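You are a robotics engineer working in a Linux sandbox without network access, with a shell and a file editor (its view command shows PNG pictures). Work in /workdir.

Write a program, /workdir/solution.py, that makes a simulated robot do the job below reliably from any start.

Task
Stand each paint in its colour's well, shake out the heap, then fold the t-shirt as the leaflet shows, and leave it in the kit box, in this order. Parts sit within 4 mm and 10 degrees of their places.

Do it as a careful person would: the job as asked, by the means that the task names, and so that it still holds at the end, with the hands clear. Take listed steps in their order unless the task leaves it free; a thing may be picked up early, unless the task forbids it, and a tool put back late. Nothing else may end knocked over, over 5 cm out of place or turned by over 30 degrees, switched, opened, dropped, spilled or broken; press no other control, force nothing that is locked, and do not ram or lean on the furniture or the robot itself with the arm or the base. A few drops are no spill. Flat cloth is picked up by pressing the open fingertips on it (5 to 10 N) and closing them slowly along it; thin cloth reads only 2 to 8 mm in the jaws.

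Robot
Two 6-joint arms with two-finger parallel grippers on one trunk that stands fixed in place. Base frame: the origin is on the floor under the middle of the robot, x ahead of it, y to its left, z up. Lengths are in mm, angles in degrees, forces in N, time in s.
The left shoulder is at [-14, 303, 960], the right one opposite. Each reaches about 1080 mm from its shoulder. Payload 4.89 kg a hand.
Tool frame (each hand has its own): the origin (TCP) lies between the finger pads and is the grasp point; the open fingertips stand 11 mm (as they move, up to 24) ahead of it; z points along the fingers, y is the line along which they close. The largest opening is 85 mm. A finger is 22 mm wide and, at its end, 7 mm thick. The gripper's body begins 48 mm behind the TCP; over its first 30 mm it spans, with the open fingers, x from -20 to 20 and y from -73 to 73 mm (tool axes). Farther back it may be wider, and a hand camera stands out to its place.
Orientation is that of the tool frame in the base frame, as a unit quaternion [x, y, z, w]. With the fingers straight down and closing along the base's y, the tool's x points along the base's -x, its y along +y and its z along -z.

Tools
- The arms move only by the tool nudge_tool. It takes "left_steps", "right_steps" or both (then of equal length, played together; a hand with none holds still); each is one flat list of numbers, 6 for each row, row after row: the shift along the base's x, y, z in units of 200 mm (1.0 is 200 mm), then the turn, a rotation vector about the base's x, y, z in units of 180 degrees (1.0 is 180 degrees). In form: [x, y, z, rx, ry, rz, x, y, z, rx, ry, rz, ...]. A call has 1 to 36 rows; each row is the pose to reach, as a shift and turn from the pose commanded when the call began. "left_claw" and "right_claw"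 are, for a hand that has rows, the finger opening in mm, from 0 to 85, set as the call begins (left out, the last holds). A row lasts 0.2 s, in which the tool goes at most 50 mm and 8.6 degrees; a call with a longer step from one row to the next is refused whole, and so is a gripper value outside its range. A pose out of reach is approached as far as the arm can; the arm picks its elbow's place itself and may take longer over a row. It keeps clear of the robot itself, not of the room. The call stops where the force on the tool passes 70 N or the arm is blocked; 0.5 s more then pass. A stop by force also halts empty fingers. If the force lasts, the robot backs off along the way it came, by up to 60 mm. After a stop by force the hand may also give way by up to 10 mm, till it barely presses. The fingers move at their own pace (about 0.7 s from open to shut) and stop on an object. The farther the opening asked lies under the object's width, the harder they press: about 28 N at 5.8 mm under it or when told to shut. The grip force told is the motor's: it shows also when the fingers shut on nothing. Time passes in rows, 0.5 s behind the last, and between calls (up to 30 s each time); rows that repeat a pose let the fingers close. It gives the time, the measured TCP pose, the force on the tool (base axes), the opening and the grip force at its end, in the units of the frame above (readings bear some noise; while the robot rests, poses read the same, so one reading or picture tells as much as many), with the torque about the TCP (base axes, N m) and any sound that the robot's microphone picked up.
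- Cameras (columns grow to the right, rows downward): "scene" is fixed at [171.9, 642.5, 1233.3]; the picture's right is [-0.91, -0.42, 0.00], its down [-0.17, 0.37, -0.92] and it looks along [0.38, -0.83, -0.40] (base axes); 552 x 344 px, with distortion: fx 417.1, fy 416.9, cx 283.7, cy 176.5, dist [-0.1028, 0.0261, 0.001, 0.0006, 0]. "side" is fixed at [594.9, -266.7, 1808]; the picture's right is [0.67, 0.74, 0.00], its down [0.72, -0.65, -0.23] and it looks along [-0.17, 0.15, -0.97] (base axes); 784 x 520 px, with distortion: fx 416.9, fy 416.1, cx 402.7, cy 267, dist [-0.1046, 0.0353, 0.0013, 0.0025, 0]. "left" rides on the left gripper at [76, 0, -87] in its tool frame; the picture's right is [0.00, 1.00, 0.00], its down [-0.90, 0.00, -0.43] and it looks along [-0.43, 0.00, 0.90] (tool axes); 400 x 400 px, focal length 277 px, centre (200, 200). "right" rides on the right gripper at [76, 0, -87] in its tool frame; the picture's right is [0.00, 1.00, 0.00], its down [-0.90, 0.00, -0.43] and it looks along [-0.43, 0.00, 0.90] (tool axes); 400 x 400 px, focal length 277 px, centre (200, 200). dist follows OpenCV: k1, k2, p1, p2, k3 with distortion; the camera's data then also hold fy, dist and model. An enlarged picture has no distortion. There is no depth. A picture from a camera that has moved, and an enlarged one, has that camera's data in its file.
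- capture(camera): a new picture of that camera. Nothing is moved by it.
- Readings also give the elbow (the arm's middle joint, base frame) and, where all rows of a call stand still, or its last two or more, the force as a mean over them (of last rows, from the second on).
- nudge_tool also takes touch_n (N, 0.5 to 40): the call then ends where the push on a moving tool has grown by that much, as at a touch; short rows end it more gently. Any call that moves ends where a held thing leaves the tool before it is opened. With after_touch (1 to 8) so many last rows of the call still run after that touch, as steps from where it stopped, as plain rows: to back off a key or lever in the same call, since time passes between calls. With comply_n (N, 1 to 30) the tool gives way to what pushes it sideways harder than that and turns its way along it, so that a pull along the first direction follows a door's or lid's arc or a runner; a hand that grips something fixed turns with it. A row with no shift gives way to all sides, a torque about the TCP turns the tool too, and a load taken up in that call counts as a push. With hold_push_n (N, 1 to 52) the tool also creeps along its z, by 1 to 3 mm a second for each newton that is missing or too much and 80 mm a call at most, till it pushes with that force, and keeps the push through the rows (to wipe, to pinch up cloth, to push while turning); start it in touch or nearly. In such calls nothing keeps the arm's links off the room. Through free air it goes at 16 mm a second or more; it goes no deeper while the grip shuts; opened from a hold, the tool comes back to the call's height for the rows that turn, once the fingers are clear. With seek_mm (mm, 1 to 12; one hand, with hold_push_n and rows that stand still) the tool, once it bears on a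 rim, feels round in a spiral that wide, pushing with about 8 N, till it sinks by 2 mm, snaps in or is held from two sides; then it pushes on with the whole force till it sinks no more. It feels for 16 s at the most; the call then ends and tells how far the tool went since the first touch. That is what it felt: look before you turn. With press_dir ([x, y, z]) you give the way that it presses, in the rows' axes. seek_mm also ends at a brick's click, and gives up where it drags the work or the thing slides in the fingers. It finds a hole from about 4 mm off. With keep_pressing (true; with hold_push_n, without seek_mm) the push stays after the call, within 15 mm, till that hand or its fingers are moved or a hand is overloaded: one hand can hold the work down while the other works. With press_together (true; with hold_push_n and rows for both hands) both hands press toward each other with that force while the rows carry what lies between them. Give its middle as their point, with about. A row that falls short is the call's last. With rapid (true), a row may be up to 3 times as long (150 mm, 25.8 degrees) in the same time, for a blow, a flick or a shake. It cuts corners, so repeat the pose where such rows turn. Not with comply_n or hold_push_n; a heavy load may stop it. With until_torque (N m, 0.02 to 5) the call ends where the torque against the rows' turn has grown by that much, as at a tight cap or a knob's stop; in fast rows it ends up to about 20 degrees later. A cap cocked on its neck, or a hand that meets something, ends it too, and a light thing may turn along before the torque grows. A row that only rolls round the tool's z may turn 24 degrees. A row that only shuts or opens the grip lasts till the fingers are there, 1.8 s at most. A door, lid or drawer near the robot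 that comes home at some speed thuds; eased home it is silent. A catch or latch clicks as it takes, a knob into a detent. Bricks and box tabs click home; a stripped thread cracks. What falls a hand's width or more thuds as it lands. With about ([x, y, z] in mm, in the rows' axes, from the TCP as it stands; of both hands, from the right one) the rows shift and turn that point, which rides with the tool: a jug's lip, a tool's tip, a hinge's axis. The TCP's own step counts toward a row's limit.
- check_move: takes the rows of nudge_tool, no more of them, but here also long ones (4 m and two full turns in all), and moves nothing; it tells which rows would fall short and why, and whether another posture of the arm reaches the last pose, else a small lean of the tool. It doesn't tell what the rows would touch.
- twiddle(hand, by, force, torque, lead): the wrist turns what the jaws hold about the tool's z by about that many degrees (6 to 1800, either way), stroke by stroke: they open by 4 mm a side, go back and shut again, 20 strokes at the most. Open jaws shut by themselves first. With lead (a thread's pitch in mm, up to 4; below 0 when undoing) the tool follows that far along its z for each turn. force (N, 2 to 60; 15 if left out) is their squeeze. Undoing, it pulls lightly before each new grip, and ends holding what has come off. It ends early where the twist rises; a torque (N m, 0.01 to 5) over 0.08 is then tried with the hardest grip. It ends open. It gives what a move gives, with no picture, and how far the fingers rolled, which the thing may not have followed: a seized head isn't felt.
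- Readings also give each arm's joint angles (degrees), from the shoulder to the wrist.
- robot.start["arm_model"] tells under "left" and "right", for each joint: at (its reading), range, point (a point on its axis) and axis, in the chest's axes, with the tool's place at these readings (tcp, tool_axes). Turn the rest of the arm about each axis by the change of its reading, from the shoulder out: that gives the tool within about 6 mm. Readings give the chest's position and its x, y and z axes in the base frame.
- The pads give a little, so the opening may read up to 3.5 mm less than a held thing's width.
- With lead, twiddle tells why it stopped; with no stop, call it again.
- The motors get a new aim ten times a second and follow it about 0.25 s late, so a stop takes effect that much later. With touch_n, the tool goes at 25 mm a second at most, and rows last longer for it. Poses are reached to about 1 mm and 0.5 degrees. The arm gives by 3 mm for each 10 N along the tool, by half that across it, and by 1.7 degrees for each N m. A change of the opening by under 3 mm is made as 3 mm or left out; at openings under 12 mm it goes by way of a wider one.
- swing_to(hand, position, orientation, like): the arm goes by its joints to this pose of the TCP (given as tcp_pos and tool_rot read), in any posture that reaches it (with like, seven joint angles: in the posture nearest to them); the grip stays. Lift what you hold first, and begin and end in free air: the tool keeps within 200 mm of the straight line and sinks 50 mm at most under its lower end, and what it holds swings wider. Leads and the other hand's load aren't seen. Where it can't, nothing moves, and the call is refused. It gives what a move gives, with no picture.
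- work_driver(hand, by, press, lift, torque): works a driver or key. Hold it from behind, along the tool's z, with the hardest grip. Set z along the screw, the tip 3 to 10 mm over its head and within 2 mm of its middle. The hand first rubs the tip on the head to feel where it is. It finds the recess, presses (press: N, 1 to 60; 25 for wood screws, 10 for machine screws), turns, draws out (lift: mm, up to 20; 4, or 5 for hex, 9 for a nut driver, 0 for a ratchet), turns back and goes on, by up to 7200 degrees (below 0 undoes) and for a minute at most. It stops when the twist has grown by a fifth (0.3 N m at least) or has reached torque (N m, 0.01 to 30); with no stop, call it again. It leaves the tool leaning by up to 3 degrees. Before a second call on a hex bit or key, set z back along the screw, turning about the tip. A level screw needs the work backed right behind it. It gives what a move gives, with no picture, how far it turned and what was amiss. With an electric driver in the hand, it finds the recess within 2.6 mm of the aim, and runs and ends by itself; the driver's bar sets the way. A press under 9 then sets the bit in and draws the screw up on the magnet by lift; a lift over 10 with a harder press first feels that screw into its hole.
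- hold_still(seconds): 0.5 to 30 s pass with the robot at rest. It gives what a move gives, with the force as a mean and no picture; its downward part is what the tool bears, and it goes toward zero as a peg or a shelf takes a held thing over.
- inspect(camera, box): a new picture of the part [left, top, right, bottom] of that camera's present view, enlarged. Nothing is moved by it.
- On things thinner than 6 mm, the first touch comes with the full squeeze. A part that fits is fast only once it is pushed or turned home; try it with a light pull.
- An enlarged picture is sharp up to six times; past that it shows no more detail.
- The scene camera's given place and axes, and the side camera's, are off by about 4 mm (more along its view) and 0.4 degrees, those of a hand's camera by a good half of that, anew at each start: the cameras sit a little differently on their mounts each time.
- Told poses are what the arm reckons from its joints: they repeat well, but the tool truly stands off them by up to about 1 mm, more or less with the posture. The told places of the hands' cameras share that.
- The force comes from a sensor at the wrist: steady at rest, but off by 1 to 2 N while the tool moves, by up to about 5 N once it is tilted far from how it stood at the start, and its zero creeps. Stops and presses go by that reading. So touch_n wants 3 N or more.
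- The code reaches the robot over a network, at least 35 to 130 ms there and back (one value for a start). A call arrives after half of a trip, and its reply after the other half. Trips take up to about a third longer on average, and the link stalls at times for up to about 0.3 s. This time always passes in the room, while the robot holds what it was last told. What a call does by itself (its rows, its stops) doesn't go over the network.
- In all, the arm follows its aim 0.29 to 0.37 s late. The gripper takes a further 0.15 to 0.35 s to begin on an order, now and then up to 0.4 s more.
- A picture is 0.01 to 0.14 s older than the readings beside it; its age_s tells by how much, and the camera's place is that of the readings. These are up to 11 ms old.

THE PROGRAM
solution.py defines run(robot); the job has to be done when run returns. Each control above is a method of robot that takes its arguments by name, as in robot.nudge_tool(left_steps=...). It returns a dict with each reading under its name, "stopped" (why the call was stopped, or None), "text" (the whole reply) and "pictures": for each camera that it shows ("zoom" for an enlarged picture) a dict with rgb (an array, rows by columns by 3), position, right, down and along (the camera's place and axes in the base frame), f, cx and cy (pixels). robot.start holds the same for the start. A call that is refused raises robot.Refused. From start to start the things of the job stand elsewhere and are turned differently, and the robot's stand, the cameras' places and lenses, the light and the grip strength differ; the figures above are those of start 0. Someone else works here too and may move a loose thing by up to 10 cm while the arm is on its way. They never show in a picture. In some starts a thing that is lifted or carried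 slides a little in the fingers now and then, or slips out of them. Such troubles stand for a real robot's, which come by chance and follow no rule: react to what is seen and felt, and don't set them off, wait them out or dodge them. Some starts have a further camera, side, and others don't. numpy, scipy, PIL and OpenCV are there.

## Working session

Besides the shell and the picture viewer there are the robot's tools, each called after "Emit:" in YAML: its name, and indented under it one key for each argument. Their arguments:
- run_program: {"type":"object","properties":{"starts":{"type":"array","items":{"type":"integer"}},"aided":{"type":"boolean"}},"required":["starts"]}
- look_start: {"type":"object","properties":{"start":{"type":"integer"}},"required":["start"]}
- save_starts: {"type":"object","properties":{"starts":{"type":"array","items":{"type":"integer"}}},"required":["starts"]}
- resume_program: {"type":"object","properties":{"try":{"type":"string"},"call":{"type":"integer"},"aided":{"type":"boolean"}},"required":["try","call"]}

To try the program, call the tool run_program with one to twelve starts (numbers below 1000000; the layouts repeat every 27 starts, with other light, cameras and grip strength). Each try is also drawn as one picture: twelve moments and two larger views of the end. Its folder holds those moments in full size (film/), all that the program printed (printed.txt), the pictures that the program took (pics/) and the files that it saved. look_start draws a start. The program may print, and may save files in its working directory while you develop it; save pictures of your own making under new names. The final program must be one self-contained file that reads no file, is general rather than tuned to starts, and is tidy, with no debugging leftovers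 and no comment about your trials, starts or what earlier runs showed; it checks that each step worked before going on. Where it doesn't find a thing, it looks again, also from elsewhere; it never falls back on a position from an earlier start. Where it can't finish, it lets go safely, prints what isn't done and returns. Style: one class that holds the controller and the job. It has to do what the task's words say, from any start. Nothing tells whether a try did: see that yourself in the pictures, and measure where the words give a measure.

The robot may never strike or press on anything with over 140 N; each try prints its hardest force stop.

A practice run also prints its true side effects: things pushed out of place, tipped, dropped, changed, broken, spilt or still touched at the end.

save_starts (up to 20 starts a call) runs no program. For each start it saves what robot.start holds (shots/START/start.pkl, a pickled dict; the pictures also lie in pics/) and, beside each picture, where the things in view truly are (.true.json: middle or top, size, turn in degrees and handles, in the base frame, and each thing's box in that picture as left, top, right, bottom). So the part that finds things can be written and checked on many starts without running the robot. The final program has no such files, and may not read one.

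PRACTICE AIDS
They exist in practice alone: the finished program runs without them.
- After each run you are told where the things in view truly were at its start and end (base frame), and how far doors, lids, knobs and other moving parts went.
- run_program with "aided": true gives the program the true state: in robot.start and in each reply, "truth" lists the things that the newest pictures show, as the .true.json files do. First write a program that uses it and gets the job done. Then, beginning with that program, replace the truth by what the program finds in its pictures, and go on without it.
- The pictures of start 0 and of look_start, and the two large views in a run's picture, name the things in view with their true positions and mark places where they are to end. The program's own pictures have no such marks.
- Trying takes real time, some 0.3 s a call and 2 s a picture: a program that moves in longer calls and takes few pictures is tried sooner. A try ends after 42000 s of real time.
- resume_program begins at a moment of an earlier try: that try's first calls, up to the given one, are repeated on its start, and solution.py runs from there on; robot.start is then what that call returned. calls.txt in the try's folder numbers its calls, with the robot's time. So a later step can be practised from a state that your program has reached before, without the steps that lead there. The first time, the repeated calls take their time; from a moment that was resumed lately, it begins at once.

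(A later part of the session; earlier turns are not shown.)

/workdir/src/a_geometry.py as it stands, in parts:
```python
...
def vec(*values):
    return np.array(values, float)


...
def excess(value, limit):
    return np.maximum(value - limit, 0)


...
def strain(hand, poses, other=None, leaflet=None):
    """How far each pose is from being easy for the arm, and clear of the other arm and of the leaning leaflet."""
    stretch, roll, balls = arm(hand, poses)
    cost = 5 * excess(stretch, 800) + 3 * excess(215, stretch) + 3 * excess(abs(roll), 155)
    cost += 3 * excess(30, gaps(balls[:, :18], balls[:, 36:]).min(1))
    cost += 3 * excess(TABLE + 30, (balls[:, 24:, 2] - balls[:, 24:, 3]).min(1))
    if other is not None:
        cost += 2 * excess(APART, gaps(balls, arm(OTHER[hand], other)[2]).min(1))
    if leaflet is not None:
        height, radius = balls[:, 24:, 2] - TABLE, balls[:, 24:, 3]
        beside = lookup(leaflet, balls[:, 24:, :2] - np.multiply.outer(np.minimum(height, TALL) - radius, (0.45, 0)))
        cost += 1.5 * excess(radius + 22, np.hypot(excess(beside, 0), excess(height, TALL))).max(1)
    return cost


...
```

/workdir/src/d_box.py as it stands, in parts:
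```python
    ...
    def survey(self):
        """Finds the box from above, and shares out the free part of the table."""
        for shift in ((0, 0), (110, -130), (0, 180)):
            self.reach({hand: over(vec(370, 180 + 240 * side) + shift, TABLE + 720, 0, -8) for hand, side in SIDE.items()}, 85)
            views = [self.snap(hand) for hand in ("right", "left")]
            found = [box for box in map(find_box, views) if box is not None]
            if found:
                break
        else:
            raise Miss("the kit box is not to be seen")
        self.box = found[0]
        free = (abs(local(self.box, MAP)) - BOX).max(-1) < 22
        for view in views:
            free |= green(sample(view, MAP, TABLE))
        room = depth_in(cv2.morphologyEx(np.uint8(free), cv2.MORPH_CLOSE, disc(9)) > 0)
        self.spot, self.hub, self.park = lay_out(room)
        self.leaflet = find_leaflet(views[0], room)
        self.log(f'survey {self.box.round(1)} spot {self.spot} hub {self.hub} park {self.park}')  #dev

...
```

View /workdir/view/m.png

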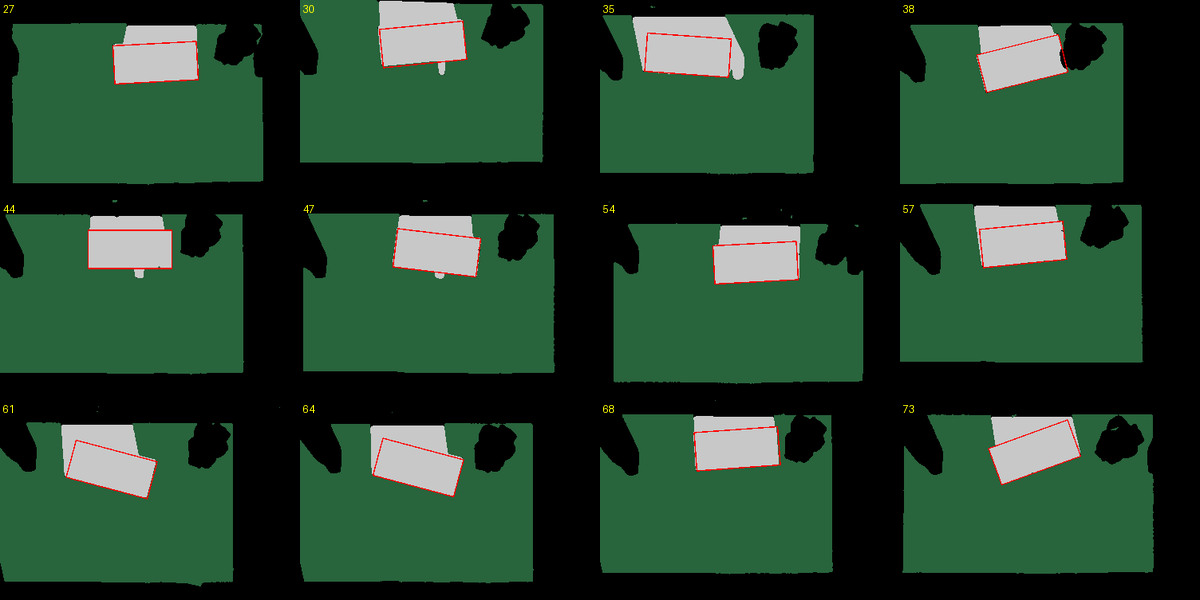

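```bash
cd /workdir && grep -h -A1 "  hem \[" runs/009_*/log.txt | grep -o "print [0-9]*\|top [-0-9.]*" | cut -c1-10 | tr '\n' ' '; python - <<'EOF'
def sub(path, old, new):
    s=open(path).read(); assert s.count(old)==1,(path,old[:50],s.count(old)); open(path,'w').write(s.replace(old,new))
sub('src/d_box.py',"vec(370, 180 + 240 * side)","vec(370, 130 + 190 * side)")
sub('src/a_geometry.py',"cost += 1.5 * excess(radius + 22,","cost += 2 * excess(radius + 20,")
sub('src/x_cloth.py',"8400","7800")
EOF
python build.py e_cloth x_cloth; ./dry.sh "0 1 4 5 7 9" "10 11 15 22"
```

```text
print 0 top 129.91 print 0 top 3.0513 print 0 top 134.28 print 0 top -4.679 print 0 top 133.14 print 0 top 2.9502 print 0 top 2.2371 print 0 top 93.325 print 0 top -1.868 print 0 top 118.93 print 0 top -0.281 print 0 top 107.50 print 0 top 6.0831 print 0 top 120.29 print 0 top 3.0047 print 0 top 78.139 print 0 top 3.0652 print 0 top 121.32 print 0 top 4.1086 print 0 top 143.07 print 0 top 3.2383 print 0 top 120.91 print 0 top -1.305 0 364 22s [210. -30.   0.] [430.   0.] [430. 420.] stage 8 miss 0 slides 3 leaf 55 plans ['0', '0', '3', '1'] 1 16 box [ 421.2 -1 arms 7 6 8 [[217, -293, 863, -116, 0, 0], [250, -860, 1120, -67, 0, 0]]
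1 526 32s [250. -30.   0.] [460.   0.] [460. 420.] stage 8 miss 1 slides 5 leaf 55 plans ['0', '0', '3', '1', '0', '0', '3', '1'] 0 
4 341 22s [220.  60.   0.] [470.  20.] [470. 510.] stage 8 miss 0 slides 3 leaf 57 plans ['0', '0', '3', '1'] 0 
5 528 30s [250.  10.   0.] [470.   0.] [470. 460.] stage 8 miss 1 slides 5 leaf 56 plans ['0', '0', '3', '1', '0', '0', '3', '1'] 0 
7 346 21s [250.  30. -15.] [400. -30.] [400. 480.] stage 8 miss 0 slides 3 leaf 37 plans ['12', '0', '3', '1'] 1 124 seen leaflet right 10 ball 9 [683.0, 65.0, 833.0, -15.0, -0.0, 0.0]
9 351 19s [220. -30.   0.] [430.   0.] [430. 420.] stage 8 miss 0 slides 3 leaf 80 plans ['0', '0', '3', '2'] 0 
10 338 22s [220.  20. -15.] [400.   0.] [400. 470.] stage 8 miss 0 slides 3 leaf 41 plans ['34', '0', '3', '1'] 3 124 seen leaflet right 0 ball 9 [653.0, 55.0, 764.0, -15.0, -0.0, 0.0]; 125 pressed [5. 5. leaflet right 0 ball 9 [653.0, 55.0, 764.0, -15.0, -0.0, 0.0]
11 544 32s [220.  20.   0.] [410.   0.] [410. 470.] stage 8 miss 1 slides 5 leaf 60 plans ['0', '0', '3', '4', '0', '0', '3', '4'] 0 
15 352 22s [260. -30.   0.] [470.   0.] [470. 420.] stage 8 miss 0 slides 3 leaf 38 plans ['0', '0', '3', '4'] 0 
22 339 20s [320.   0.   0.] [520.   0.] [520. 450.] stage 8 miss 0 slides 3 leaf 54 plans ['0', '0', '17', '1'] 0 
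```

```bash
cd /workdir && ls && wc -l src/*.py solution.py && cat build.py
```

```text
build.py
core0.py
core1.py
core2.py
cuffs.py
dry.sh
exp.py
f1.txt
f2.txt
fake.py
fake2.py
fake3.py
geo.py
hang.py
hang2.py
lay.py
layouts.pkl
lg.py
lg2.py
log.txt
mend.py
mz.py
mz2.py
openings.py
pics
runs
shots
solution.py
src
src009
start0
t1.py
t2.py
t3.py
t4.py
tools_montage.py
v1.py
v2.py
v3.py
v4.py
v5.py
v6.py
v7.py
v8.py
v9.py
view
   264 src/a_geometry.py
   245 src/b_vision.py
   134 src/c_control.py
   170 src/d_box.py
   297 src/e_cloth.py
    43 src/x_cloth.py
    24 src/x_paints.py
    33 src/x_table.py
  1153 solution.py
  2363 total
import sys,re
def build(parts,final=False,out='solution.py'):
    s=''.join(open(f'src/{p}.py').read() for p in parts)
    if final:
        s=re.sub(r'#dev\{.*?#dev\}\n','',s,flags=re.S); s=''.join(l for l in s.splitlines(True) if not l.rstrip().endswith('#dev'))
    open(out,'w').write(s)
if __name__=='__main__':
    a=[x for x in sys.argv[1:] if x!='final']
    build(['a_geometry','b_vision','c_control','d_box']+a,'final' in sys.argv)
```

```bash
cd /workdir && cat src/e_cloth.py src/x_cloth.py
```

```text
    # The t-shirt

    def see_cloth(self):
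        """A picture of the shirt from above, and the shirt on the map."""
        middle = put(self.spot, (190, 0))
        for hand, xy in (("left", middle), ("right", vec(660, -150)), ("left", middle + (0, 350)), ("right", middle)):
            view = self.look(hand, vantage(hand, xy, 620))
            cloth = find_cloth(view)
            if cloth is not None and MAP[cloth].mean(0)[0] > 720:
                hand = "right"
                view = self.look(hand, vantage(hand, MAP[cloth].mean(0) - (30, 50), 400))
                cloth = find_cloth(view)
            if cloth is not None:
                self.log('seen'); self.shirt()  #dev
                if self.zooms: self.call('inspect', camera=hand, box=[50, 0, 350, 300])  #dev
                return view, cloth
        raise Miss("the t-shirt is not to be seen")

    def holders(self):
        return [hand for hand in self.pinching if self.opening(hand) > 1]

    def pinch(self, paths, width, press, height=1):
        """Presses the open fingertips on the cloth at the paths' starts, and closes them along it."""
        poses = {hand: path[0] for hand, path in paths.items()}
        if not self.reach({hand: q + 70 * RISE for hand, q in poses.items()}, width, sum(paths.values(), [])):
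            raise Miss("the hands do not get to the t-shirt")
        zero = {hand: self.force(hand)[2] for hand in poses}
        for _ in range(2):
            self.go({hand: [q + (height + 5) * RISE, q + height * RISE] for hand, q in poses.items()}, step=20)
            for _ in range(4):
                extra = {hand: self.force(hand)[2] - zero[hand] - press for hand in poses}
                self.log('pressed ' + str(np.round([*extra.values()], 1) + press))  #dev
                if all(-2 < value < press / 3 for value in extra.values()):
                    break
                self.go({hand: self.at(hand) + np.clip(extra[hand] / 3, -2, 3) * RISE for hand in poses})
            self.pinching = list(paths)
            self.play({hand: [self.at(hand), self.at(hand) + 8 * RISE] for hand in poses}, dict.fromkeys(poses, 0))
            self.log('pinched')  #dev
            poses = {hand: q for hand, q in poses.items() if not 1.5 < self.opening(hand) < 16}
            if not poses:
                return
            width += 8
            self.grip(dict.fromkeys(poses, width), 4)
        raise Miss("the fingers do not get hold of the t-shirt")

    def carry(self, paths, **options):
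        if not self.move({hand: path[1:] for hand, path in paths.items()}, **options) or self.holders() != self.pinching:
            raise Miss("the t-shirt slipped or caught")

    def follow(self, tracks, **options):
        self.carry(route({hand: self.at(hand) for hand in tracks}, tracks, 15, self.leaflet), **options)

    def put_down(self, width=28):
        self.log('laid')  #dev
        hands, self.pinching = self.pinching, []
        self.ends = [tip_of(self.at(hand))[:2] for hand in hands]
        self.release(hands, width)

    def shake(self, way):
        now = {hand: self.at(hand) for hand in self.pinching}
        self.play({hand: [q + k * vec(*way, 0, 0, 0) for k in (1, 0, 1, 0, 1, 0, 0)] for hand, q in now.items()}, rapid=True)
        self.log('shaken'); self.peek()  #dev

    def lift_one(self, tip, inward, hand):
        """Lifts the shirt by a corner, shakes it and draws it out across the table."""
        pinch = vec(*tip + 24 * inward, bearing(inward))
        far, near = put(self.spot, [(330, -225 * SIDE[hand]), (60, 235 * SIDE[hand])])
        back = pinch[:2] - (excess(tip[0], 600) / 2, excess(tip[0], 720) / 4)
        turn = wrap(natural(hand, far, outward(hand, tip)) - outward(hand, tip))
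        track = [(*(pinch[:2] + back) / 2, 230, 0), (*back, 540, 0), (far[0], back[1], 620, 0), (*far, 640, turn)]
        track += [(*far + f * (near - far), height, turn) for f, height in ((0, 570), (0.45, 290), (0.9, 45), (1, 12))]
        paths = self.plan([pinch], [track], 34, 45, [hand])
        self.pinch(paths, 34, 4)
        self.carry({hand: paths[hand][:5]})
        self.shake((0, 0, -70))
        self.carry({hand: paths[hand][4:]})
        self.put_down()

    def abreast(self, span, *rows):
        """Tracks for both hands, side by side, through rows of the distance from the collar's place and the height."""
        return {hand: [(*put(self.spot, (row[0], side * span / 2)), row[1], side * sum(row[2:])) for row in rows] for hand, side in SIDE.items()}

    def raise_two(self, pinches, turns, span, goal, width, press):
        """Pinches the shirt with both hands, and lifts it to hang between them."""
        tracks = [[(*pinch[:2] + f * (row[:2] - pinch[:2]), rise * row[2], f * turn) for f, rise in ((0.25, 0.27), (0.65, 0.65), (1, 1))]
                  for pinch, turn, (row,) in zip(pinches, turns, self.abreast(span, goal).values())]
        paths = self.plan(pinches, tracks, width, 30 * (press < 5), list(SIDE))
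        self.pinch(paths, width, press)
        self.carry(paths)

    def lift_two(self, tips):
        """Takes the shirt by two corners, pulls it taut, shakes it and lays it down toward the robot."""
        pinches = [vec(*tip + 24 * inward, bearing(inward)) for tip, inward in sorted(tips, key=lambda tip: -tip[0][1])]
        turns = [np.clip(wrap(-90 * side - pinch[2]), -70, 70) for side, pinch in zip(SIDE.values(), pinches)]
        span = min(norm((pinches[0] - pinches[1])[:2]) - 10, 440)
        self.raise_two(pinches, turns, span, (250, 440), 32, 4)
        pull = vec(*heading(self.spot[2] + 90) * (530 - span) / 2, 0, 0, 0, 0)
        self.move({hand: self.at(hand) + side * pull for hand, side in SIDE.items()}, step=3, touch_n=4)
        span = norm(tip_of(self.at("left")) - tip_of(self.at("right"))) - 14
        self.log(f'taut {span:.0f}')  #dev
        self.follow(self.abreast(span, (250, 440)))
        self.shake((-70, 0, 25))
        self.follow(self.abreast(span, (410, 380)), rest=2)
        self.follow(self.abreast(span, (235, 190), (65, 35), (10, 10)), step=38)
        self.put_down()

    def lift_hem(self, shirt):
        """Takes the shirt by the hem's corners, shakes it and lays it down collar first."""
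        name = self.hems.pop(0) if self.hems else self.v['hem']; V = HEMS[name]; self.note('  HEMLAY', name)  #dev
        pinches = [vec(*put(shirt, (LENGTH - 13, side * (BODY - 20))), shirt[2] + 90) for side in SIDE.values()]
        span, twist = 2 * (BODY - 21), V.get('twist', 0)
        start = max(V.get('start', -55), 150 - self.spot[0] + abs(self.spot[2]) * 1.5)
        self.raise_two(pinches, [wrap(self.spot[2] - shirt[2])] * 2, span, (V.get('top', 130), 500), 32, 6.5)
        if V.get('shake', 1): self.shake((-60, 0, 25))
        if V.get('brush'):
            self.follow(self.abreast(span, (0, 470), (30, 385), (330, 375), (360, 490)), step=48); self.log('brushed'); self.peek()
        self.follow(self.abreast(span - abs(twist), (start, 470, twist)), rest=V.get('rest', 2))
        self.peek()  #dev
        keys = [(start + 0.45 * (414 - start), 235), (359, 35), (414, 10)]
        if V.get('keys') == 'run': keys = [(start + 140, 445), (start + 240, 340), (270, 205), (340, 80), (385, 30), (414, 10)]
        if V.get('keys') == 'drag': keys = [(start + 20, 385), (start + 150, 365), (250, 180), (365, 35), (414, 10)]
        tracks = self.abreast(span, *[(*key, -twist) for key in keys])
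        if twist: tracks = {h: self.abreast(span - abs(twist), keys[0])[h] + t[1:] for h, t in tracks.items()}
        self.follow(tracks, step=V.get('speed', 38))
        self.put_down()

    def spread(self):
        """Shakes the shirt out until it lies flat and face down; gives it on the map, with its place."""
        lays = 0
        for _ in range(16):
            self.budget()  #dev
            try:
                view, cloth = self.see_cloth()
                shirt, ends, self.ends = find_hem(cloth), self.ends, []
                self.note('  hem', None if shirt is None else shirt.round(), find_hem.seen[:1], 'print', print_area(view, cloth), 'area', 4 * cloth.sum())  #dev
                if shirt is not None and abs(wrap(shirt[2] - self.spot[2])) < 50:
                    top = edge_of(cloth, shirt, 0, -1, (-120, 120))
                    sleeves = [side * edge_of(cloth, shirt, 1, side, (0, 240)) for side in SIDE.values()]
                    self.note('  top', round(top), 'sleeves', np.round(sleeves))  #dev
                    if print_area(view, cloth) > 4000:
                        self.lift_one(*find_tip(cloth, lambda p: -p[:, 1]), "left")
                    elif top > 25 or len(self.hems) > 1 or min(sleeves) < (225 if self.hems else 180 if lays < 3 else 0):
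                        lays += 1
                        self.lift_hem(shirt)
                    else:
                        self.hems = []  #dev
                        return cloth, shirt
                    continue
                middle = MAP[cloth].mean(0)
                if middle[0] > 720:
                    self.lift_one(*find_tip(cloth, lambda p: -0.15 * p[:, 1]), "right")
                    continue
                first = find_tip(cloth, lambda p: np.mean([norm(p - end) for end in ends or [middle]], 0))
                second = find_tip(cloth, lambda p: norm(p - first[0]))
                if norm(first[0] - second[0]) > 330:
                    self.lift_two([first, second])
                else:
                    self.lift_one(*first, "left" if first[0][1] > self.spot[1] + 150 else "right")
            except Miss as miss:
                self.log(f'MISS {miss}')  #dev
                self.recover()
        raise Miss("the t-shirt does not spread out")

    def recover(self):
        """Lays the shirt on the table, if a hand still has it in the air, and frees the hands."""
        hands = [hand for hand in self.holders() if self.at(hand)[2] > TABLE + 120]
        if hands:
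            hand, idle, q = hands[0], OTHER[hands[0]], self.at(hands[0])
            rows = [(*put(self.spot, xy), height, 0) for xy, height in (((280, -20), 540), ((230, -60), 280), ((130, -130), 15))]
            paths = route({hand: q}, {hand: [(*tip_of(q)[:2], 540, 0), *rows]}, 45, self.leaflet)
            self.move({idle: [self.at(idle) + excess(LID + 90, self.at(idle)[2]) * RISE, aside(idle, paths[hand])]}, claws={idle: 40}, wait=4)
            self.move({hand: paths[hand][1:]})
            self.ends = [tip_of(self.at(hand))[:2]]
        if self.pinching:
            self.grip(dict.fromkeys(self.pinching, 30), 3)
        self.pinching = []
        self.let_go()

    def expect(self, what, value, low, high):
        self.note('  expect', what, np.round(value, 2), 'OK' if low <= value <= high else 'BAD')  #dev
        if self.fussy and not low <= value <= high:
            raise Miss(f"the folded t-shirt's {what} is amiss")

    def fold_over(self, shirt, starts, ends, yaw, width, height, drop, turns=(0, 0)):
        """Pinches the shirt at two points of its frame and lays them over at two others."""
        starts, ends = put(shirt, starts), put(shirt, ends)
        tracks = [arch(start, end, drop, self.v['arch'], turn) for start, end, turn in zip(starts, ends, turns)]
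        paths = self.plan([vec(*start, shirt[2] + yaw - turn / 2) for start, turn in zip(starts, turns)], tracks, width)
        self.note('  plan', round(effort(paths, self.leaflet)), {h: (p[0].round(), p[-1].round()) for h, p in paths.items()})  #dev
        self.pinch(paths, width, 6.5, height)
        self.carry(paths, step=30)
        self.put_down(self.v['open'])
        return self.see_cloth()[1]

    def centred(self, cloth, shirt, band):
        """The shirt's place anew, from its top edge and its sides within a band."""
        middle = np.mean([edge_of(cloth, shirt, 1, side, band) for side in SIDE.values()])
        return vec(*put(shirt, (edge_of(cloth, shirt, 0, -1, (-90, 90)), middle)), shirt[2])

    def fold(self, cloth, shirt):
        """Folds the sleeves and sides in and the hem up; gives the folded shirt's place and length."""
        V = self.v  #dev
        half = FOLDED[1] / 2
        for side in SIDE.values():
            cuff = find_cuff(cloth, shirt, side, V['inset'])
            hem = vec(edge_of(cloth, shirt, 0, 1, side * 110 + vec(-30, 30)), edge_of(cloth, shirt, 1, side, (350, 410)))
            starts = np.array([cuff, hem - (20, side * 13)])
            ends = starts * (1, -1) + (0, 2 * side * (half - V['over']))
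            if side < 0: ends[0, 1] += 0  #dev
            ends[0] = np.clip(cuff[0], 90, 120), side * (min(side * ends[0, 1], V['across']) - V['more'])
            self.note('  side', side, starts.round().tolist(), ends.round().tolist())  #dev
            cloth = self.fold_over(shirt, starts, ends, 0, 30, 1, 11 - 3 * side, (side * V['turn'], 0))
            near, far = (edge_of(cloth, shirt, 1, side, (v - 40, v + 40)) for v in (90, 360))
            self.note('  edge', [round(edge_of(cloth, shirt, 1, side, (v - 25, v + 25))) for v in range(30, 430, 50)])  #dev
            if side > 0:
                shirt = vec(*put(shirt, (0, near - (far - near) / 3 - half)), shirt[2] + bearing(vec(270, far - near)))
        self.expect("width", np.ptp(local(shirt, outline(cloth))[:, 1]), 160, 215)
        shirt = self.centred(cloth, shirt, (50, 400))
        length = edge_of(cloth, shirt, 0, 1, (-80, 80))
        self.note('  strip', shirt.round(), length)  #dev
        starts, ends = ([(v, 62), (v, -62)] for v in (length - 14, 18))
        cloth = self.fold_over(shirt, starts, ends, 90, 36, 2, 20)
        shirt = self.centred(cloth, shirt, (30, 190))
        length = edge_of(cloth, shirt, 0, 1, (-80, 80))
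        self.note('  packet', shirt.round(), round(length), np.round(cv2.minAreaRect(np.float32(outline(cloth)))[1]))  #dev
        self.expect("length", length, 185, 232)
        return shirt, length

    def turn_into_box(self, shirt, length):
        """Takes the folded shirt by its fold, and lays it in the box on its other side."""
        V = self.v  #dev
        self.slide_box(vec(self.park[0], shirt[1] + 255, self.park[2]))
        inside = vec(*put(self.box, (0, -25)), self.box[2] + 90)
        turn = wrap(inside[2] - shirt[2])
        pinches, tracks = [], []
        for u in (V['u'], -V['u']):
            pinches.append(vec(*put(shirt, (length - 16, u)), shirt[2] + 90))
            lift = [(*put(shirt, (length - v, u)), height, 0) for v, height in ((50, 80), (130, 190), (130, 290))]
            lower = [(*put(inside, (v, u)), height, turn) for v, height in ((105, 290), (105, 225), (18, 118), (-52, 50), (-80, 26))]
            tracks.append(lift + lower)
        paths = self.plan(pinches, tracks, 44)
        self.note('  plan', round(effort(paths, self.leaflet)), {h: (p[0].round(), p[-1].round()) for h, p in paths.items()})  #dev
        self.pinch(paths, 44, 7.5, 4)
        self.carry({hand: path[:5] for hand, path in paths.items()}, step=V['carry'], rest=1)
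        self.log('over box'); self.peek()  #dev
        self.carry({hand: path[4:] for hand, path in paths.items()}, step=V['lower'])
        self.put_down(36)

    def check_packet(self):
        self.fussy = True
        view = self.see_box("left")
        if self.zooms: self.call('inspect', camera='left', box=[0, 0, 400, 400])  #dev
        points, printed = find_packet(view, self.box)
        self.note('  TRUTH', self.truth.get('yellow t-shirt'))  #dev
        self.expect("place", len(points), 5000, np.inf)
        width, length = sorted(cv2.minAreaRect(points)[1])
        self.note('  in box', round(width), round(length), 'fill %.2f' % (4 * len(points) / width / length), 'print', 4 * printed.sum(), points.min(0), points.max(0))  #dev
        self.expect("width", width, FOLDED[1] - 14, FOLDED[1] + 14)
        self.expect("length", length, FOLDED[0] - 13, FOLDED[0] + 14)
        self.expect("outline", 4 * len(points) / width / length, 0.8, 1.1)
        self.expect("print", 4 * printed.sum(), 4000, np.inf)
        self.expect("place", (abs(points - (0, -25)) - (123, 139)).max(), -np.inf, 4)

    def take_out(self):
        """Lifts the shirt back onto the table, if it lies in the box."""
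        for _ in range(3):
            points = find_packet(self.see_box("left"), self.box)[0]
            points = points[(abs(points - (0, -25)) < (80, 95)).all(1)]
            if len(points) < 100:
                return
            grasp = points[points[:, 1] > points[:, 1].max() - 40].mean(0)
            xy = put(self.box, grasp)
            paths = self.plan([vec(*xy, self.box[2])], [[(*xy, 150, 0)]], 40, 0, ["left"])
            self.pinch(paths, 40, 6, FLOOR - TABLE + 4)
            self.carry(paths)
            self.recover()

    def pack_shirt(self):
        """Spreads, folds and packs the shirt, and does it over if it does not come out as the leaflet shows."""
        for attempt in range(ATTEMPTS):
            self.fussy = attempt < ATTEMPTS - 1
            try:
                self.budget()  #dev
                if attempt:
                    self.take_out()
                self.slide_box(self.park)
                self.log(f'PARKED {self.box.round(1)}')  #dev
                self.turn_into_box(*self.fold(*self.spread()))
                self.check_packet()
                if attempt == 0 and self.v['redo']: raise Miss('forced')  #dev
                return
            except Miss as miss:
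                self.log(f'MISS {miss}')  #dev
                reason = miss
                self.recover()
        raise Miss(reason)

    zooms = True

    def peek(self):
        for cam in ('scene', 'side'):
            if cam in self.robot.start['pictures']: self.snap(cam)
        self.shirt()

    def budget(self):
        if time.time() - self.t0 > self.limit: raise TimeoutError

    def work(self):
        find_hem.seen = []
        self.limit = 7800
        b = vec(*self.truth['kit box']['centre'][:2]); k = int(norm(BOXES - b).argmin())
        self.v = dict(BASE); self.v.update(VAR.get(k, {})); self.note('variant', k, VAR.get(k))
        self.hems = self.v['hems'].split()
        self.survey()
        self.stand_paints()
        self.log('PAINTS DONE')
        home = self.box
        self.pack_shirt()
        self.slide_box(home)
        self.log(f'HOME {self.box.round(1)} {home.round(1)}')
        self.reach({hand: aside(hand, self.at(OTHER[hand])) for hand in SIDE}, 85)


ATTEMPTS = 3
BOXES = np.array([(421,-195),(463,46),(521,36),(600,-18),(452,8),(471,-42),(454,-55),(353,42),(429,59),(476,-43),(384,23),(414,91),(359,-24),(469,41),(543,123),(490,-27),(480,78),(543,24),(461,93),(468,44),(499,-127),(448,16),(586,103),(550,143),(437,66),(543,78),(484,-39)])
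HEMS = dict(F=dict(speed=120), R=dict(speed=148, keys='run', start=-90), D=dict(speed=45, keys='drag', start=-110), DF=dict(speed=140, keys='drag', start=-110),
            B=dict(brush=1, shake=0), E=dict(top=350, shake=0), TP=dict(twist=35), TM=dict(twist=-35), Q=dict(top=-20, shake=0, rest=0, speed=148))
BASE = dict(hems='F R F', hem='F', inset=13, across=-28, more=0, turn=0, over=0, arch=0.35, open=28, u=60, carry=45, lower=30, redo=0)
VAR = {0: dict(hems='F B R'), 1: dict(hems='R TP F', turn=50, redo=1), 4: dict(hems='D TM F', inset=18, across=-20), 5: dict(hems='DF E R', more=8, carry=80, lower=70, redo=1),
       7: dict(hems='B F R', open=20), 9: dict(hems='E DF F', across=-40, u=70), 10: dict(hems='TP Q F', turn=50, carry=80, lower=70), 11: dict(hems='TM R DF', over=3, redo=1),
       12: dict(hems='Q D F', inset=10, open=20), 15: dict(hems='B DF R', turn=50, more=8, u=70), 20: dict(hems='E F B', over=-3, more=8, redo=1), 22: dict(hems='R D E', arch=0.42, carry=80, lower=70)}


def run(robot):
    np.set_printoptions(legacy='1.25', suppress=True)
    job = Job(robot)
    try:
        job.work()
    except Exception:
        import traceback; job.note(traceback.format_exc()); print('EXC')
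```

```bash
cd /workdir && cat src/a_geometry.py src/c_control.py
```

```text
"""Stands the paints in their wells, then shakes out the t-shirt, folds it and lays it in the kit box.

A pose is (x, y, z, yaw, lean x, lean y): the fingers point straight down, close across the yaw's
heading, and are then leant by so many degrees toward x and y. A place is (x, y, yaw) on the table.
"""
import itertools
import time

import cv2
import numpy as np
from scipy.optimize import least_squares, minimize
from scipy.spatial.transform import Rotation

TABLE, FLOOR, BAR, RIM, LID = 740.0, 745.0, 760.0, 774.0, 788.0
SIDE = {"left": 1, "right": -1}
OTHER = {"left": "right", "right": "left"}
UP = np.array([0.0, 0.0, 1.0])
RISE = np.array([0.0, 0.0, 1.0, 0.0, 0.0, 0.0])
CAMERA = np.array([76.0, 0.0, -87.0])
FAST, APART, TALL = 85, 65, 270

BOX = np.array([128.0, 169.0])
WELLS = np.array([(41 * k - 102.5, 140.5) for k in range(6)])
HUES = {"red": 0, "orange": 23, "green": 116, "blue": 222, "purple": 264, "shirt": 44, "table": 164}
COLOURS = [*HUES, "black", "pale"]
PAINTS = ["red", "orange", "green", "blue", "purple", "black"]

# The flat shirt, along it from the collar line and across it from its middle; then its size when folded.
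LENGTH, BODY = 430, 160
HALF = np.array([(18, 0), (0, 52), (30, 145), (75, 255), (165, 205), (145, BODY), (LENGTH, BODY)], float)
SHIRT = np.concatenate([HALF, HALF[:0:-1] * (1, -1)])
FOLDED = np.array([220.0, 180.0])


class Miss(Exception):
    """A step did not work out."""


def vec(*values):
    return np.array(values, float)


def norm(v):
    return np.linalg.norm(v, axis=-1)


def unit(v):
    v = np.asarray(v, float)
    return v / np.maximum(norm(v), 1e-9)[..., None]


def heading(angle):
    return np.stack([np.cos(np.radians(angle)), np.sin(np.radians(angle))], -1)


def bearing(v):
    return np.degrees(np.arctan2(v[..., 1], v[..., 0]))


def wrap(angle, period=360):
    return (angle + period / 2) % period - period / 2


def excess(value, limit):
    return np.maximum(value - limit, 0)


def put(place, points):
    """Points given in the frame of a place, in the base frame."""
    return place[:2] + np.asarray(points) @ heading(place[2] + vec(0, 90))


def local(place, points):
    return (np.asarray(points) - place[:2]) @ heading(place[2] + vec(0, 90)).T


def grid(low, high, cell):
    lines = (np.arange(a, b + cell / 2, cell, dtype=np.float32) for a, b in zip(low, high))
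    return np.stack(np.meshgrid(*lines, indexing="ij"), -1)


def rectangle(half):
    return half * np.array([(-1, -1), (1, -1), (1, 1), (-1, 1)])


def along(polygon, step):
    sides = zip(polygon, np.roll(polygon, -1, 0))
    return np.concatenate([np.linspace(a, b, int(norm(b - a) / step) + 1, endpoint=False) for a, b in sides])


def pose(xy, z, yaw=0, lean=0):
    return vec(xy[0], xy[1], z, yaw, *(lean * heading(yaw)))


def axes(q):
    zero = np.zeros_like(q[..., 3])
    lean = Rotation.from_rotvec(np.stack([q[..., 5], -q[..., 4], zero], -1), degrees=True)
    yaw = Rotation.from_rotvec(np.stack([zero, zero, q[..., 3]], -1), degrees=True)
    return (lean * yaw).as_matrix() * vec(-1, 1, -1)


def tip_of(q):
    return q[..., :3] + 24 * axes(q)[..., 2]


def drawn_in(width):
    """How far the fingertips draw back when they open this wide."""
    return 13 * (width / 85) ** 2.6


def over(xy, z, yaw=0, lean=-12):
    """The pose that has the hand's camera at this point."""
    q = pose(xy, z, yaw, lean)
    q[:3] -= axes(q) @ CAMERA
    return q


def foot(hand):
    return vec(60, 420 * SIDE[hand], 960)


def outward(hand, xy):
    return bearing(np.asarray(xy)[..., :2] - foot(hand)[:2])


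def natural(hand, xy, yaw, period=360):
    """The same yaw, as near as can be to the middle of the wrist's range."""
    middle = outward(hand, xy) + SIDE[hand] * 15
    return middle + wrap(yaw - middle, period)


def arm(hand, poses):
    """Stretch, wrist roll and a chain of balls (x, y, z, radius) of the arm for each pose."""
    q = np.atleast_2d(poses)
    frame, tcp, base = axes(q), q[:, :3], np.tile(foot(hand), (len(q), 1))
    x, z = frame[..., 0], frame[..., 2]
    w3 = tcp - 242 * z
    radius = norm((w3 - base)[:, :2])
    pan = bearing(w3 - base) + SIDE[hand] * np.degrees(np.arcsin(np.minimum(134 / radius, 1)))
    ahead = np.c_[heading(pan), np.zeros(len(q))]
    link = unit(np.cross(z, np.cross(UP, ahead)))
    n = SIDE[hand] * np.cross(UP, ahead)
    w2 = w3 - 100 * link
    w1 = w2 + 134 * n
    stretch = np.where(radius > 170, norm(w1 - base), 0.0)
    roll = np.degrees(np.arctan2((np.cross(z, link) * x).sum(1), -(link * x).sum(1)))
    roll = q[:, 3] - pan + wrap(roll - q[:, 3] + pan)
    bend = np.arccos(np.clip((stretch**2 + 425**2 - 392**2) / (850 * stretch + 1e-9), -1, 1))
    lift = (np.arctan2(((w1 - base) * ahead).sum(1), (w1 - base)[:, 2]) - bend)[:, None]
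    elbow = base + 425 * (np.sin(lift) * ahead + np.cos(lift) * UP)
    links = [(base - 160 * UP, base + 10 * UP, 65), (base, base - 150 * n, 60),
             (base - 138 * n, elbow - 138 * n, 50), (elbow - 150 * n, elbow, 58),
             (elbow, w1, 42), (w1 + 20 * n, w2, 42), (w2 - 20 * link, w3, 42),
             (w3 - 20 * z, tcp - 75 * z, 42), (tcp + frame @ CAMERA, tcp + frame @ vec(40, 0, -110), 25),
             (tcp + frame @ vec(0, 45, -55), tcp + frame @ vec(0, -45, -55), 22)]
    balls = [np.c_[a + (b - a) * f, np.full(len(q), r)] for a, b, r in links for f in np.linspace(0, 1, 6)]
    return stretch, roll, np.stack(balls, 1)


def gaps(a, b):
    """The distance from each ball of the chain a to the chain b, pose by pose."""
    a, b = np.float32(a), np.float32(b)
    p, q = a[..., :3], b[..., :3]
    square = (p * p).sum(2)[:, :, None] + (q * q).sum(2)[:, None] - 2 * p @ q.transpose(0, 2, 1)
    return (np.sqrt(np.maximum(square, 0)) - a[:, :, None, 3] - b[:, None, :, 3]).min(2)


def strain(hand, poses, other=None, leaflet=None):
    """How far each pose is from being easy for the arm, and clear of the other arm and of the leaning leaflet."""
    stretch, roll, balls = arm(hand, poses)
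    cost = 5 * excess(stretch, 800) + 3 * excess(215, stretch) + 3 * excess(abs(roll), 155)
    cost += 3 * excess(30, gaps(balls[:, :18], balls[:, 36:]).min(1))
    cost += 3 * excess(TABLE + 30, (balls[:, 24:, 2] - balls[:, 24:, 3]).min(1))
    if other is not None:
        cost += 2 * excess(APART, gaps(balls, arm(OTHER[hand], other)[2]).min(1))
    if leaflet is not None:
        height, radius = balls[:, 24:, 2] - TABLE, balls[:, 24:, 3]
        beside = lookup(leaflet, balls[:, 24:, :2] - np.multiply.outer(np.minimum(height, TALL) - radius, (0.45, 0)))
        cost += 2 * excess(radius + 20, np.hypot(excess(beside, 0), excess(height, TALL))).max(1)
    return cost


def leeway(hand, q, work):
    """How near each ball of the arm in this pose comes to the other arm in any of the work's poses."""
    return gaps(arm(hand, q)[2], arm(OTHER[hand], work)[2]).min(0)


def aside(hand, work):
    """A resting pose that leaves the other arm room for these poses."""
    spots = [vec(x, y * SIDE[hand]) for x, y in ((580, 480), (540, 620), (420, 760), (250, 860), (560, 380))]
    rests = [pose(xy, 1120, outward(hand, xy)) for xy in spots]
    return min(rests, key=lambda rest: (excess(2 * APART, leeway(hand, rest, work))**3).sum())


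def vantage(hand, xy, height):
    """The pose from which the hand's camera looks at this point from as nearly above as is easy."""
    slants = np.arange(0, 46, 5)
    q = np.array([over(xy - height * np.tan(np.radians(slant)) * heading(yaw), TABLE + height, yaw, 0.8 * slant - 12)
                  for slant in slants for yaw in (0, outward(hand, xy))])
    return q[(strain(hand, q) + np.repeat(slants, 2) + abs(q[:, 3]) / 20).argmin()]


def in_air(hand, tip, yaw, twist, near):
    """Poses, with their costs, that have the fingertips at this point (x, y, height over the table)."""
    middle = outward(hand, tip)
    leans = [(0, 0), near[4:]] + [size * heading(middle + way) for size in (8, 16, 26, 36, 48, 60)
                                  for way in (0, 35, -35, 75, -75, 130, -130, 180)]
    q = np.array([(*tip + TABLE * UP, yaw + turn, *lean) for turn in {-twist, 0, twist} for lean in leans])
    q[:, :3] -= 24 * axes(q)[..., 2]
    lean = norm(q[:, 4:])
    return q, 0.4 * lean + lean**2 / 200 + 0.5 * abs(q[:, 3] - yaw) + 0.3 * norm((q - near)[:, 3:])


def on_table(xy, yaw, width, twist):
    """Poses, with their costs, that set both open fingertips on the table, one on each side of xy."""
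    leans = (0, 4, -4, 8, -8, *range(-38, -8, 6), *range(14, 39, 6))
    turn, lean = (a.ravel() for a in np.meshgrid(np.arange(-twist, twist + 1, 15), leans))
    ahead = heading(yaw + turn)
    q = np.c_[xy + ahead * np.clip(lean, -10, 10)[:, None], TABLE + 11 * abs(np.sin(np.radians(lean))),
              yaw + turn, lean[:, None] * ahead]
    q[:, :3] -= (24 - drawn_in(width)) * axes(q)[..., 2]
    return q, abs(lean) + lean**2 / 50 + 0.6 * abs(turn)


def easiest(options, leaflet):
    """Of each hand's poses and costs, the poses that go best together."""
    ranked = {}
    for hand, (q, cost) in options.items():
        cost = cost + strain(hand, q, leaflet=leaflet)
        order = cost.argsort()[:28]
        ranked[hand] = q[order], cost[order]
    picks = (0, 0)
    if len(options) == 2:
        (a, cost_a), (b, cost_b) = ((arm(hand, q)[2], cost) for hand, (q, cost) in ranked.items())
        if gaps(a[:1], b[:1]).min() < APART:
            costs = cost_a[:, None] + cost_b + [2 * excess(APART, gaps(balls[None], b).min(1)) for balls in a]
            picks = np.unravel_index(costs.argmin(), costs.shape)
    return {hand: ranked[hand][0][pick] for hand, pick in zip(options, picks)}


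def route(starts, tracks, twist, leaflet):
    """The hands' paths from their starts along tracks: rows of the fingertips' x, y, height and turn."""
    paths = {hand: [starts[hand]] for hand in tracks}
    for rows in zip(*tracks.values()):
        options = {hand: in_air(hand, vec(*row[:3]), starts[hand][3] + row[3], twist, paths[hand][-1])
                   for hand, row in zip(tracks, rows)}
        for hand, q in easiest(options, leaflet).items():
            paths[hand].append(q)
    return paths


def effort(paths, leaflet):
    """The greatest strain on the way, when the hands go through these poses in step."""
    dense = {hand: np.concatenate(np.linspace(path[:-1], path[1:], 8)) for hand, path in paths.items()}
    return max(strain(hand, dense[hand], dense.get(OTHER[hand]), leaflet).max() for hand in dense)


def arch(start, end, drop, height=0.35, turn=0):
    """The track on which an edge is folded over."""
    rise = height * norm(end - start)
    return [(*start + f * (end - start), drop * f + rise * np.sin(np.pi * f), f * turn) for f in (0.12, 0.3, 0.5, 0.7, 0.88, 1)]


MAP = grid((100, -600), (1100, 1100), 2)
class Job:
    """The two arms' controller, and the job that is done with it."""

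    def __init__(self, robot):
        self.robot = robot
        self.state = robot.start
        self.box = self.white = self.leaflet = self.spot = self.hub = self.park = None
        self.bias, self.pinching, self.ends = {}, [], []
        self.fussy = True
        self.t0 = time.time()  #dev
        self.truth = {t['name']: t for t in robot.start.get('truth', [])}  #dev
        self.file = open('log.txt', 'w')  #dev

#dev{
    def note(self, *a):
        print(*a, file=self.file, flush=True)

    def log(self, s):
        st = self.state
        self.note(f"[{st['t']:.1f}s real {time.time()-self.t0:.0f}] {s} " + ' '.join(f"{h[0].upper()}{self.at(h).round().astype(int).tolist()} o{st[h+'_opening']} F{st[h+'_force']}" for h in SIDE))
        if hasattr(self.robot, 'tag'): self.robot.tag = s

    def shirt(self):
        t = self.truth.get('yellow t-shirt')
        if t: self.note('    shirt', np.int32(t['own_corners']).tolist(), t['neck'], t['lies_open'], t['top_z'])
        return t

#dev}
    # The controller

    def call(self, name, **args):
        reply = getattr(self.robot, name)(**args)
        if "left_tcp_pos" in reply:
            self.state = reply
        if reply.get('truth'): self.truth.update({t['name']: t for t in reply['truth']})  #dev
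        if reply.get('stopped'): self.note('  stopped:', reply['stopped'][:110])  #dev
        return reply

    def at(self, hand):
        frame = Rotation.from_quat(self.state[hand + "_tool_rot"]).as_matrix()
        lean = np.degrees(np.arccos(np.clip(-frame[2, 2], -1, 1))) * unit(frame[:2, 2])
        ahead = Rotation.from_rotvec([-lean[1], lean[0], 0], degrees=True).apply(-frame[:, 0])
        joints = self.state[hand + "_joint angles"]
        near = SIDE[hand] * (joints[6] - joints[0])
        return vec(*self.state[hand + "_tcp_pos"], near + wrap(bearing(ahead) - near), *lean)

    def force(self, hand):
        return vec(*self.state[hand + "_force"])

    def opening(self, hand):
        return self.state[hand + "_opening"]

    def play(self, paths, claws=None, **options):
        """Runs through lists of poses, one for each hand; tells whether it came to their ends."""
        origins = {hand: self.at(hand) for hand in paths}
        for first in range(0, len(next(iter(paths.values()))), 36):
            args = dict(options)
            for hand, path in paths.items():
                origin, rows = path[first - 1] if first else origins[hand], np.array(path[first:first + 36])
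                turns = Rotation.from_matrix(axes(rows) @ axes(origin).T).as_rotvec() / np.pi
                args[hand + "_steps"] = np.c_[(rows - origin)[:, :3] / 200, turns].ravel().tolist()
                if claws and hand in claws:
                    args[hand + "_claw"] = float(claws[hand])
            if self.call("nudge_tool", **args)["stopped"]:
                return False
        for h in paths:  #dev
            if np.abs(self.at(h) - paths[h][-1]).max() > 6: self.note('  SHORT', h, (self.at(h) - paths[h][-1]).round())  #dev
        return all(abs(self.at(hand) - path[-1]).max() < 12 for hand, path in paths.items())

    def move(self, goals, step=45, claws=None, wait=0, rest=0, **options):
        """Takes each hand through its goal poses, at step mm a row, with still rows before and after."""
        goals = {hand: goal if isinstance(goal, list) else [goal] for hand, goal in goals.items()}
        paths = {hand: [self.at(hand)] * (wait + 1) for hand in goals}
        turn = 8.2 * max(1, step / 45)
        for k in range(max(map(len, goals.values()))):
            legs = {hand: goal[min(k, len(goal) - 1)] - paths[hand][-1] for hand, goal in goals.items()}
            rows = int(0.999 + max(max(norm(d[:3]) / step, (abs(d[3]) + norm(d[4:])) / turn) for d in legs.values()))
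            for hand, leg in legs.items():
                paths[hand] += list(paths[hand][-1] + np.outer(np.linspace(0, 1, rows + 1)[1:], leg))
        if step > 48:
            options["rapid"] = True
        return self.play({hand: path[1:] + path[-1:] * max(rest, len(path) < 2) for hand, path in paths.items()}, claws, **options)

    def go(self, goals, **options):
        if not self.move(goals, **options):
            raise Miss("an arm did not get where it was sent")

    def grip(self, claws, rows=1, **options):
        for hand, opening in claws.items():
            options.update({hand + "_claw": float(opening), hand + "_steps": [0.0] * 6 * rows})
        self.call("nudge_tool", **options)

    def release(self, hands, width, rise=60):
        self.move({hand: self.at(hand) + rise * RISE for hand in hands}, claws=dict.fromkeys(hands, width), wait=4, step=30)

    def snap(self, camera):
        return self.call("capture", camera=camera)["pictures"][camera]

    def reach(self, goals, width, work=()):
        """Takes open hands to these poses, above all on the table and clear of each other; an idle hand makes room."""
        start = {hand: self.at(hand) + excess(LID + 60, self.at(hand)[2]) * RISE for hand in SIDE}
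        ends = dict(goals)
        for hand in goals:
            if OTHER[hand] not in goals:
                poses = [*np.linspace(start[hand], goals[hand], 6), *work]
                idle = start[OTHER[hand]]
                in_way = idle[2] < TABLE + 300 or leeway(OTHER[hand], idle, poses).min() < APART + 25
                ends[OTHER[hand]] = aside(OTHER[hand], poses) if in_way else idle
        stops = {hand: [(start[hand] + ends[hand]) / 2, ends[hand], start[hand], aside(hand, ends[OTHER[hand]])]
                 for hand in SIDE}
        ways = ({hand: [start[hand], stop, ends[hand]] for hand, stop in zip(SIDE, pair)}
                for pair in itertools.product(*stops.values()))
        paths = min(ways, key=lambda way: effort(way, self.leaflet) + sum(norm(np.diff(path, axis=0)).sum() for path in way.values()) / 100)
        return self.move(paths, claws=dict.fromkeys(goals, width), step=FAST, rest=1)

    def plan(self, pinches, tracks, width, twist=0, hands=None):
        """The easiest paths on which a hand each takes a pinch (x, y, yaw) along a track."""
        plans = []
        for order in [hands] if hands else itertools.permutations(SIDE, len(pinches)):
            for spins in itertools.product((0, 180), repeat=len(pinches)):
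                starts = easiest({hand: on_table(pinch[:2], natural(hand, pinch, pinch[2] + spin), width, twist)
                                  for hand, pinch, spin in zip(order, pinches, spins)}, self.leaflet)
                paths = route(starts, dict(zip(order, tracks)), twist, self.leaflet)
                cost = effort(paths, self.leaflet)
                for hand, path in paths.items():
                    leans = norm(np.array(path)[:, 4:])
                    cost += (leans.mean() + leans[0]) / 2 + abs(arm(hand, path)[1]).max() / 24
                plans.append((cost, paths))
        return min(plans, key=lambda option: option[0])[1]

    def look(self, hand, q, width=85):
        self.reach({hand: q}, width)
        return self.snap(hand)
```

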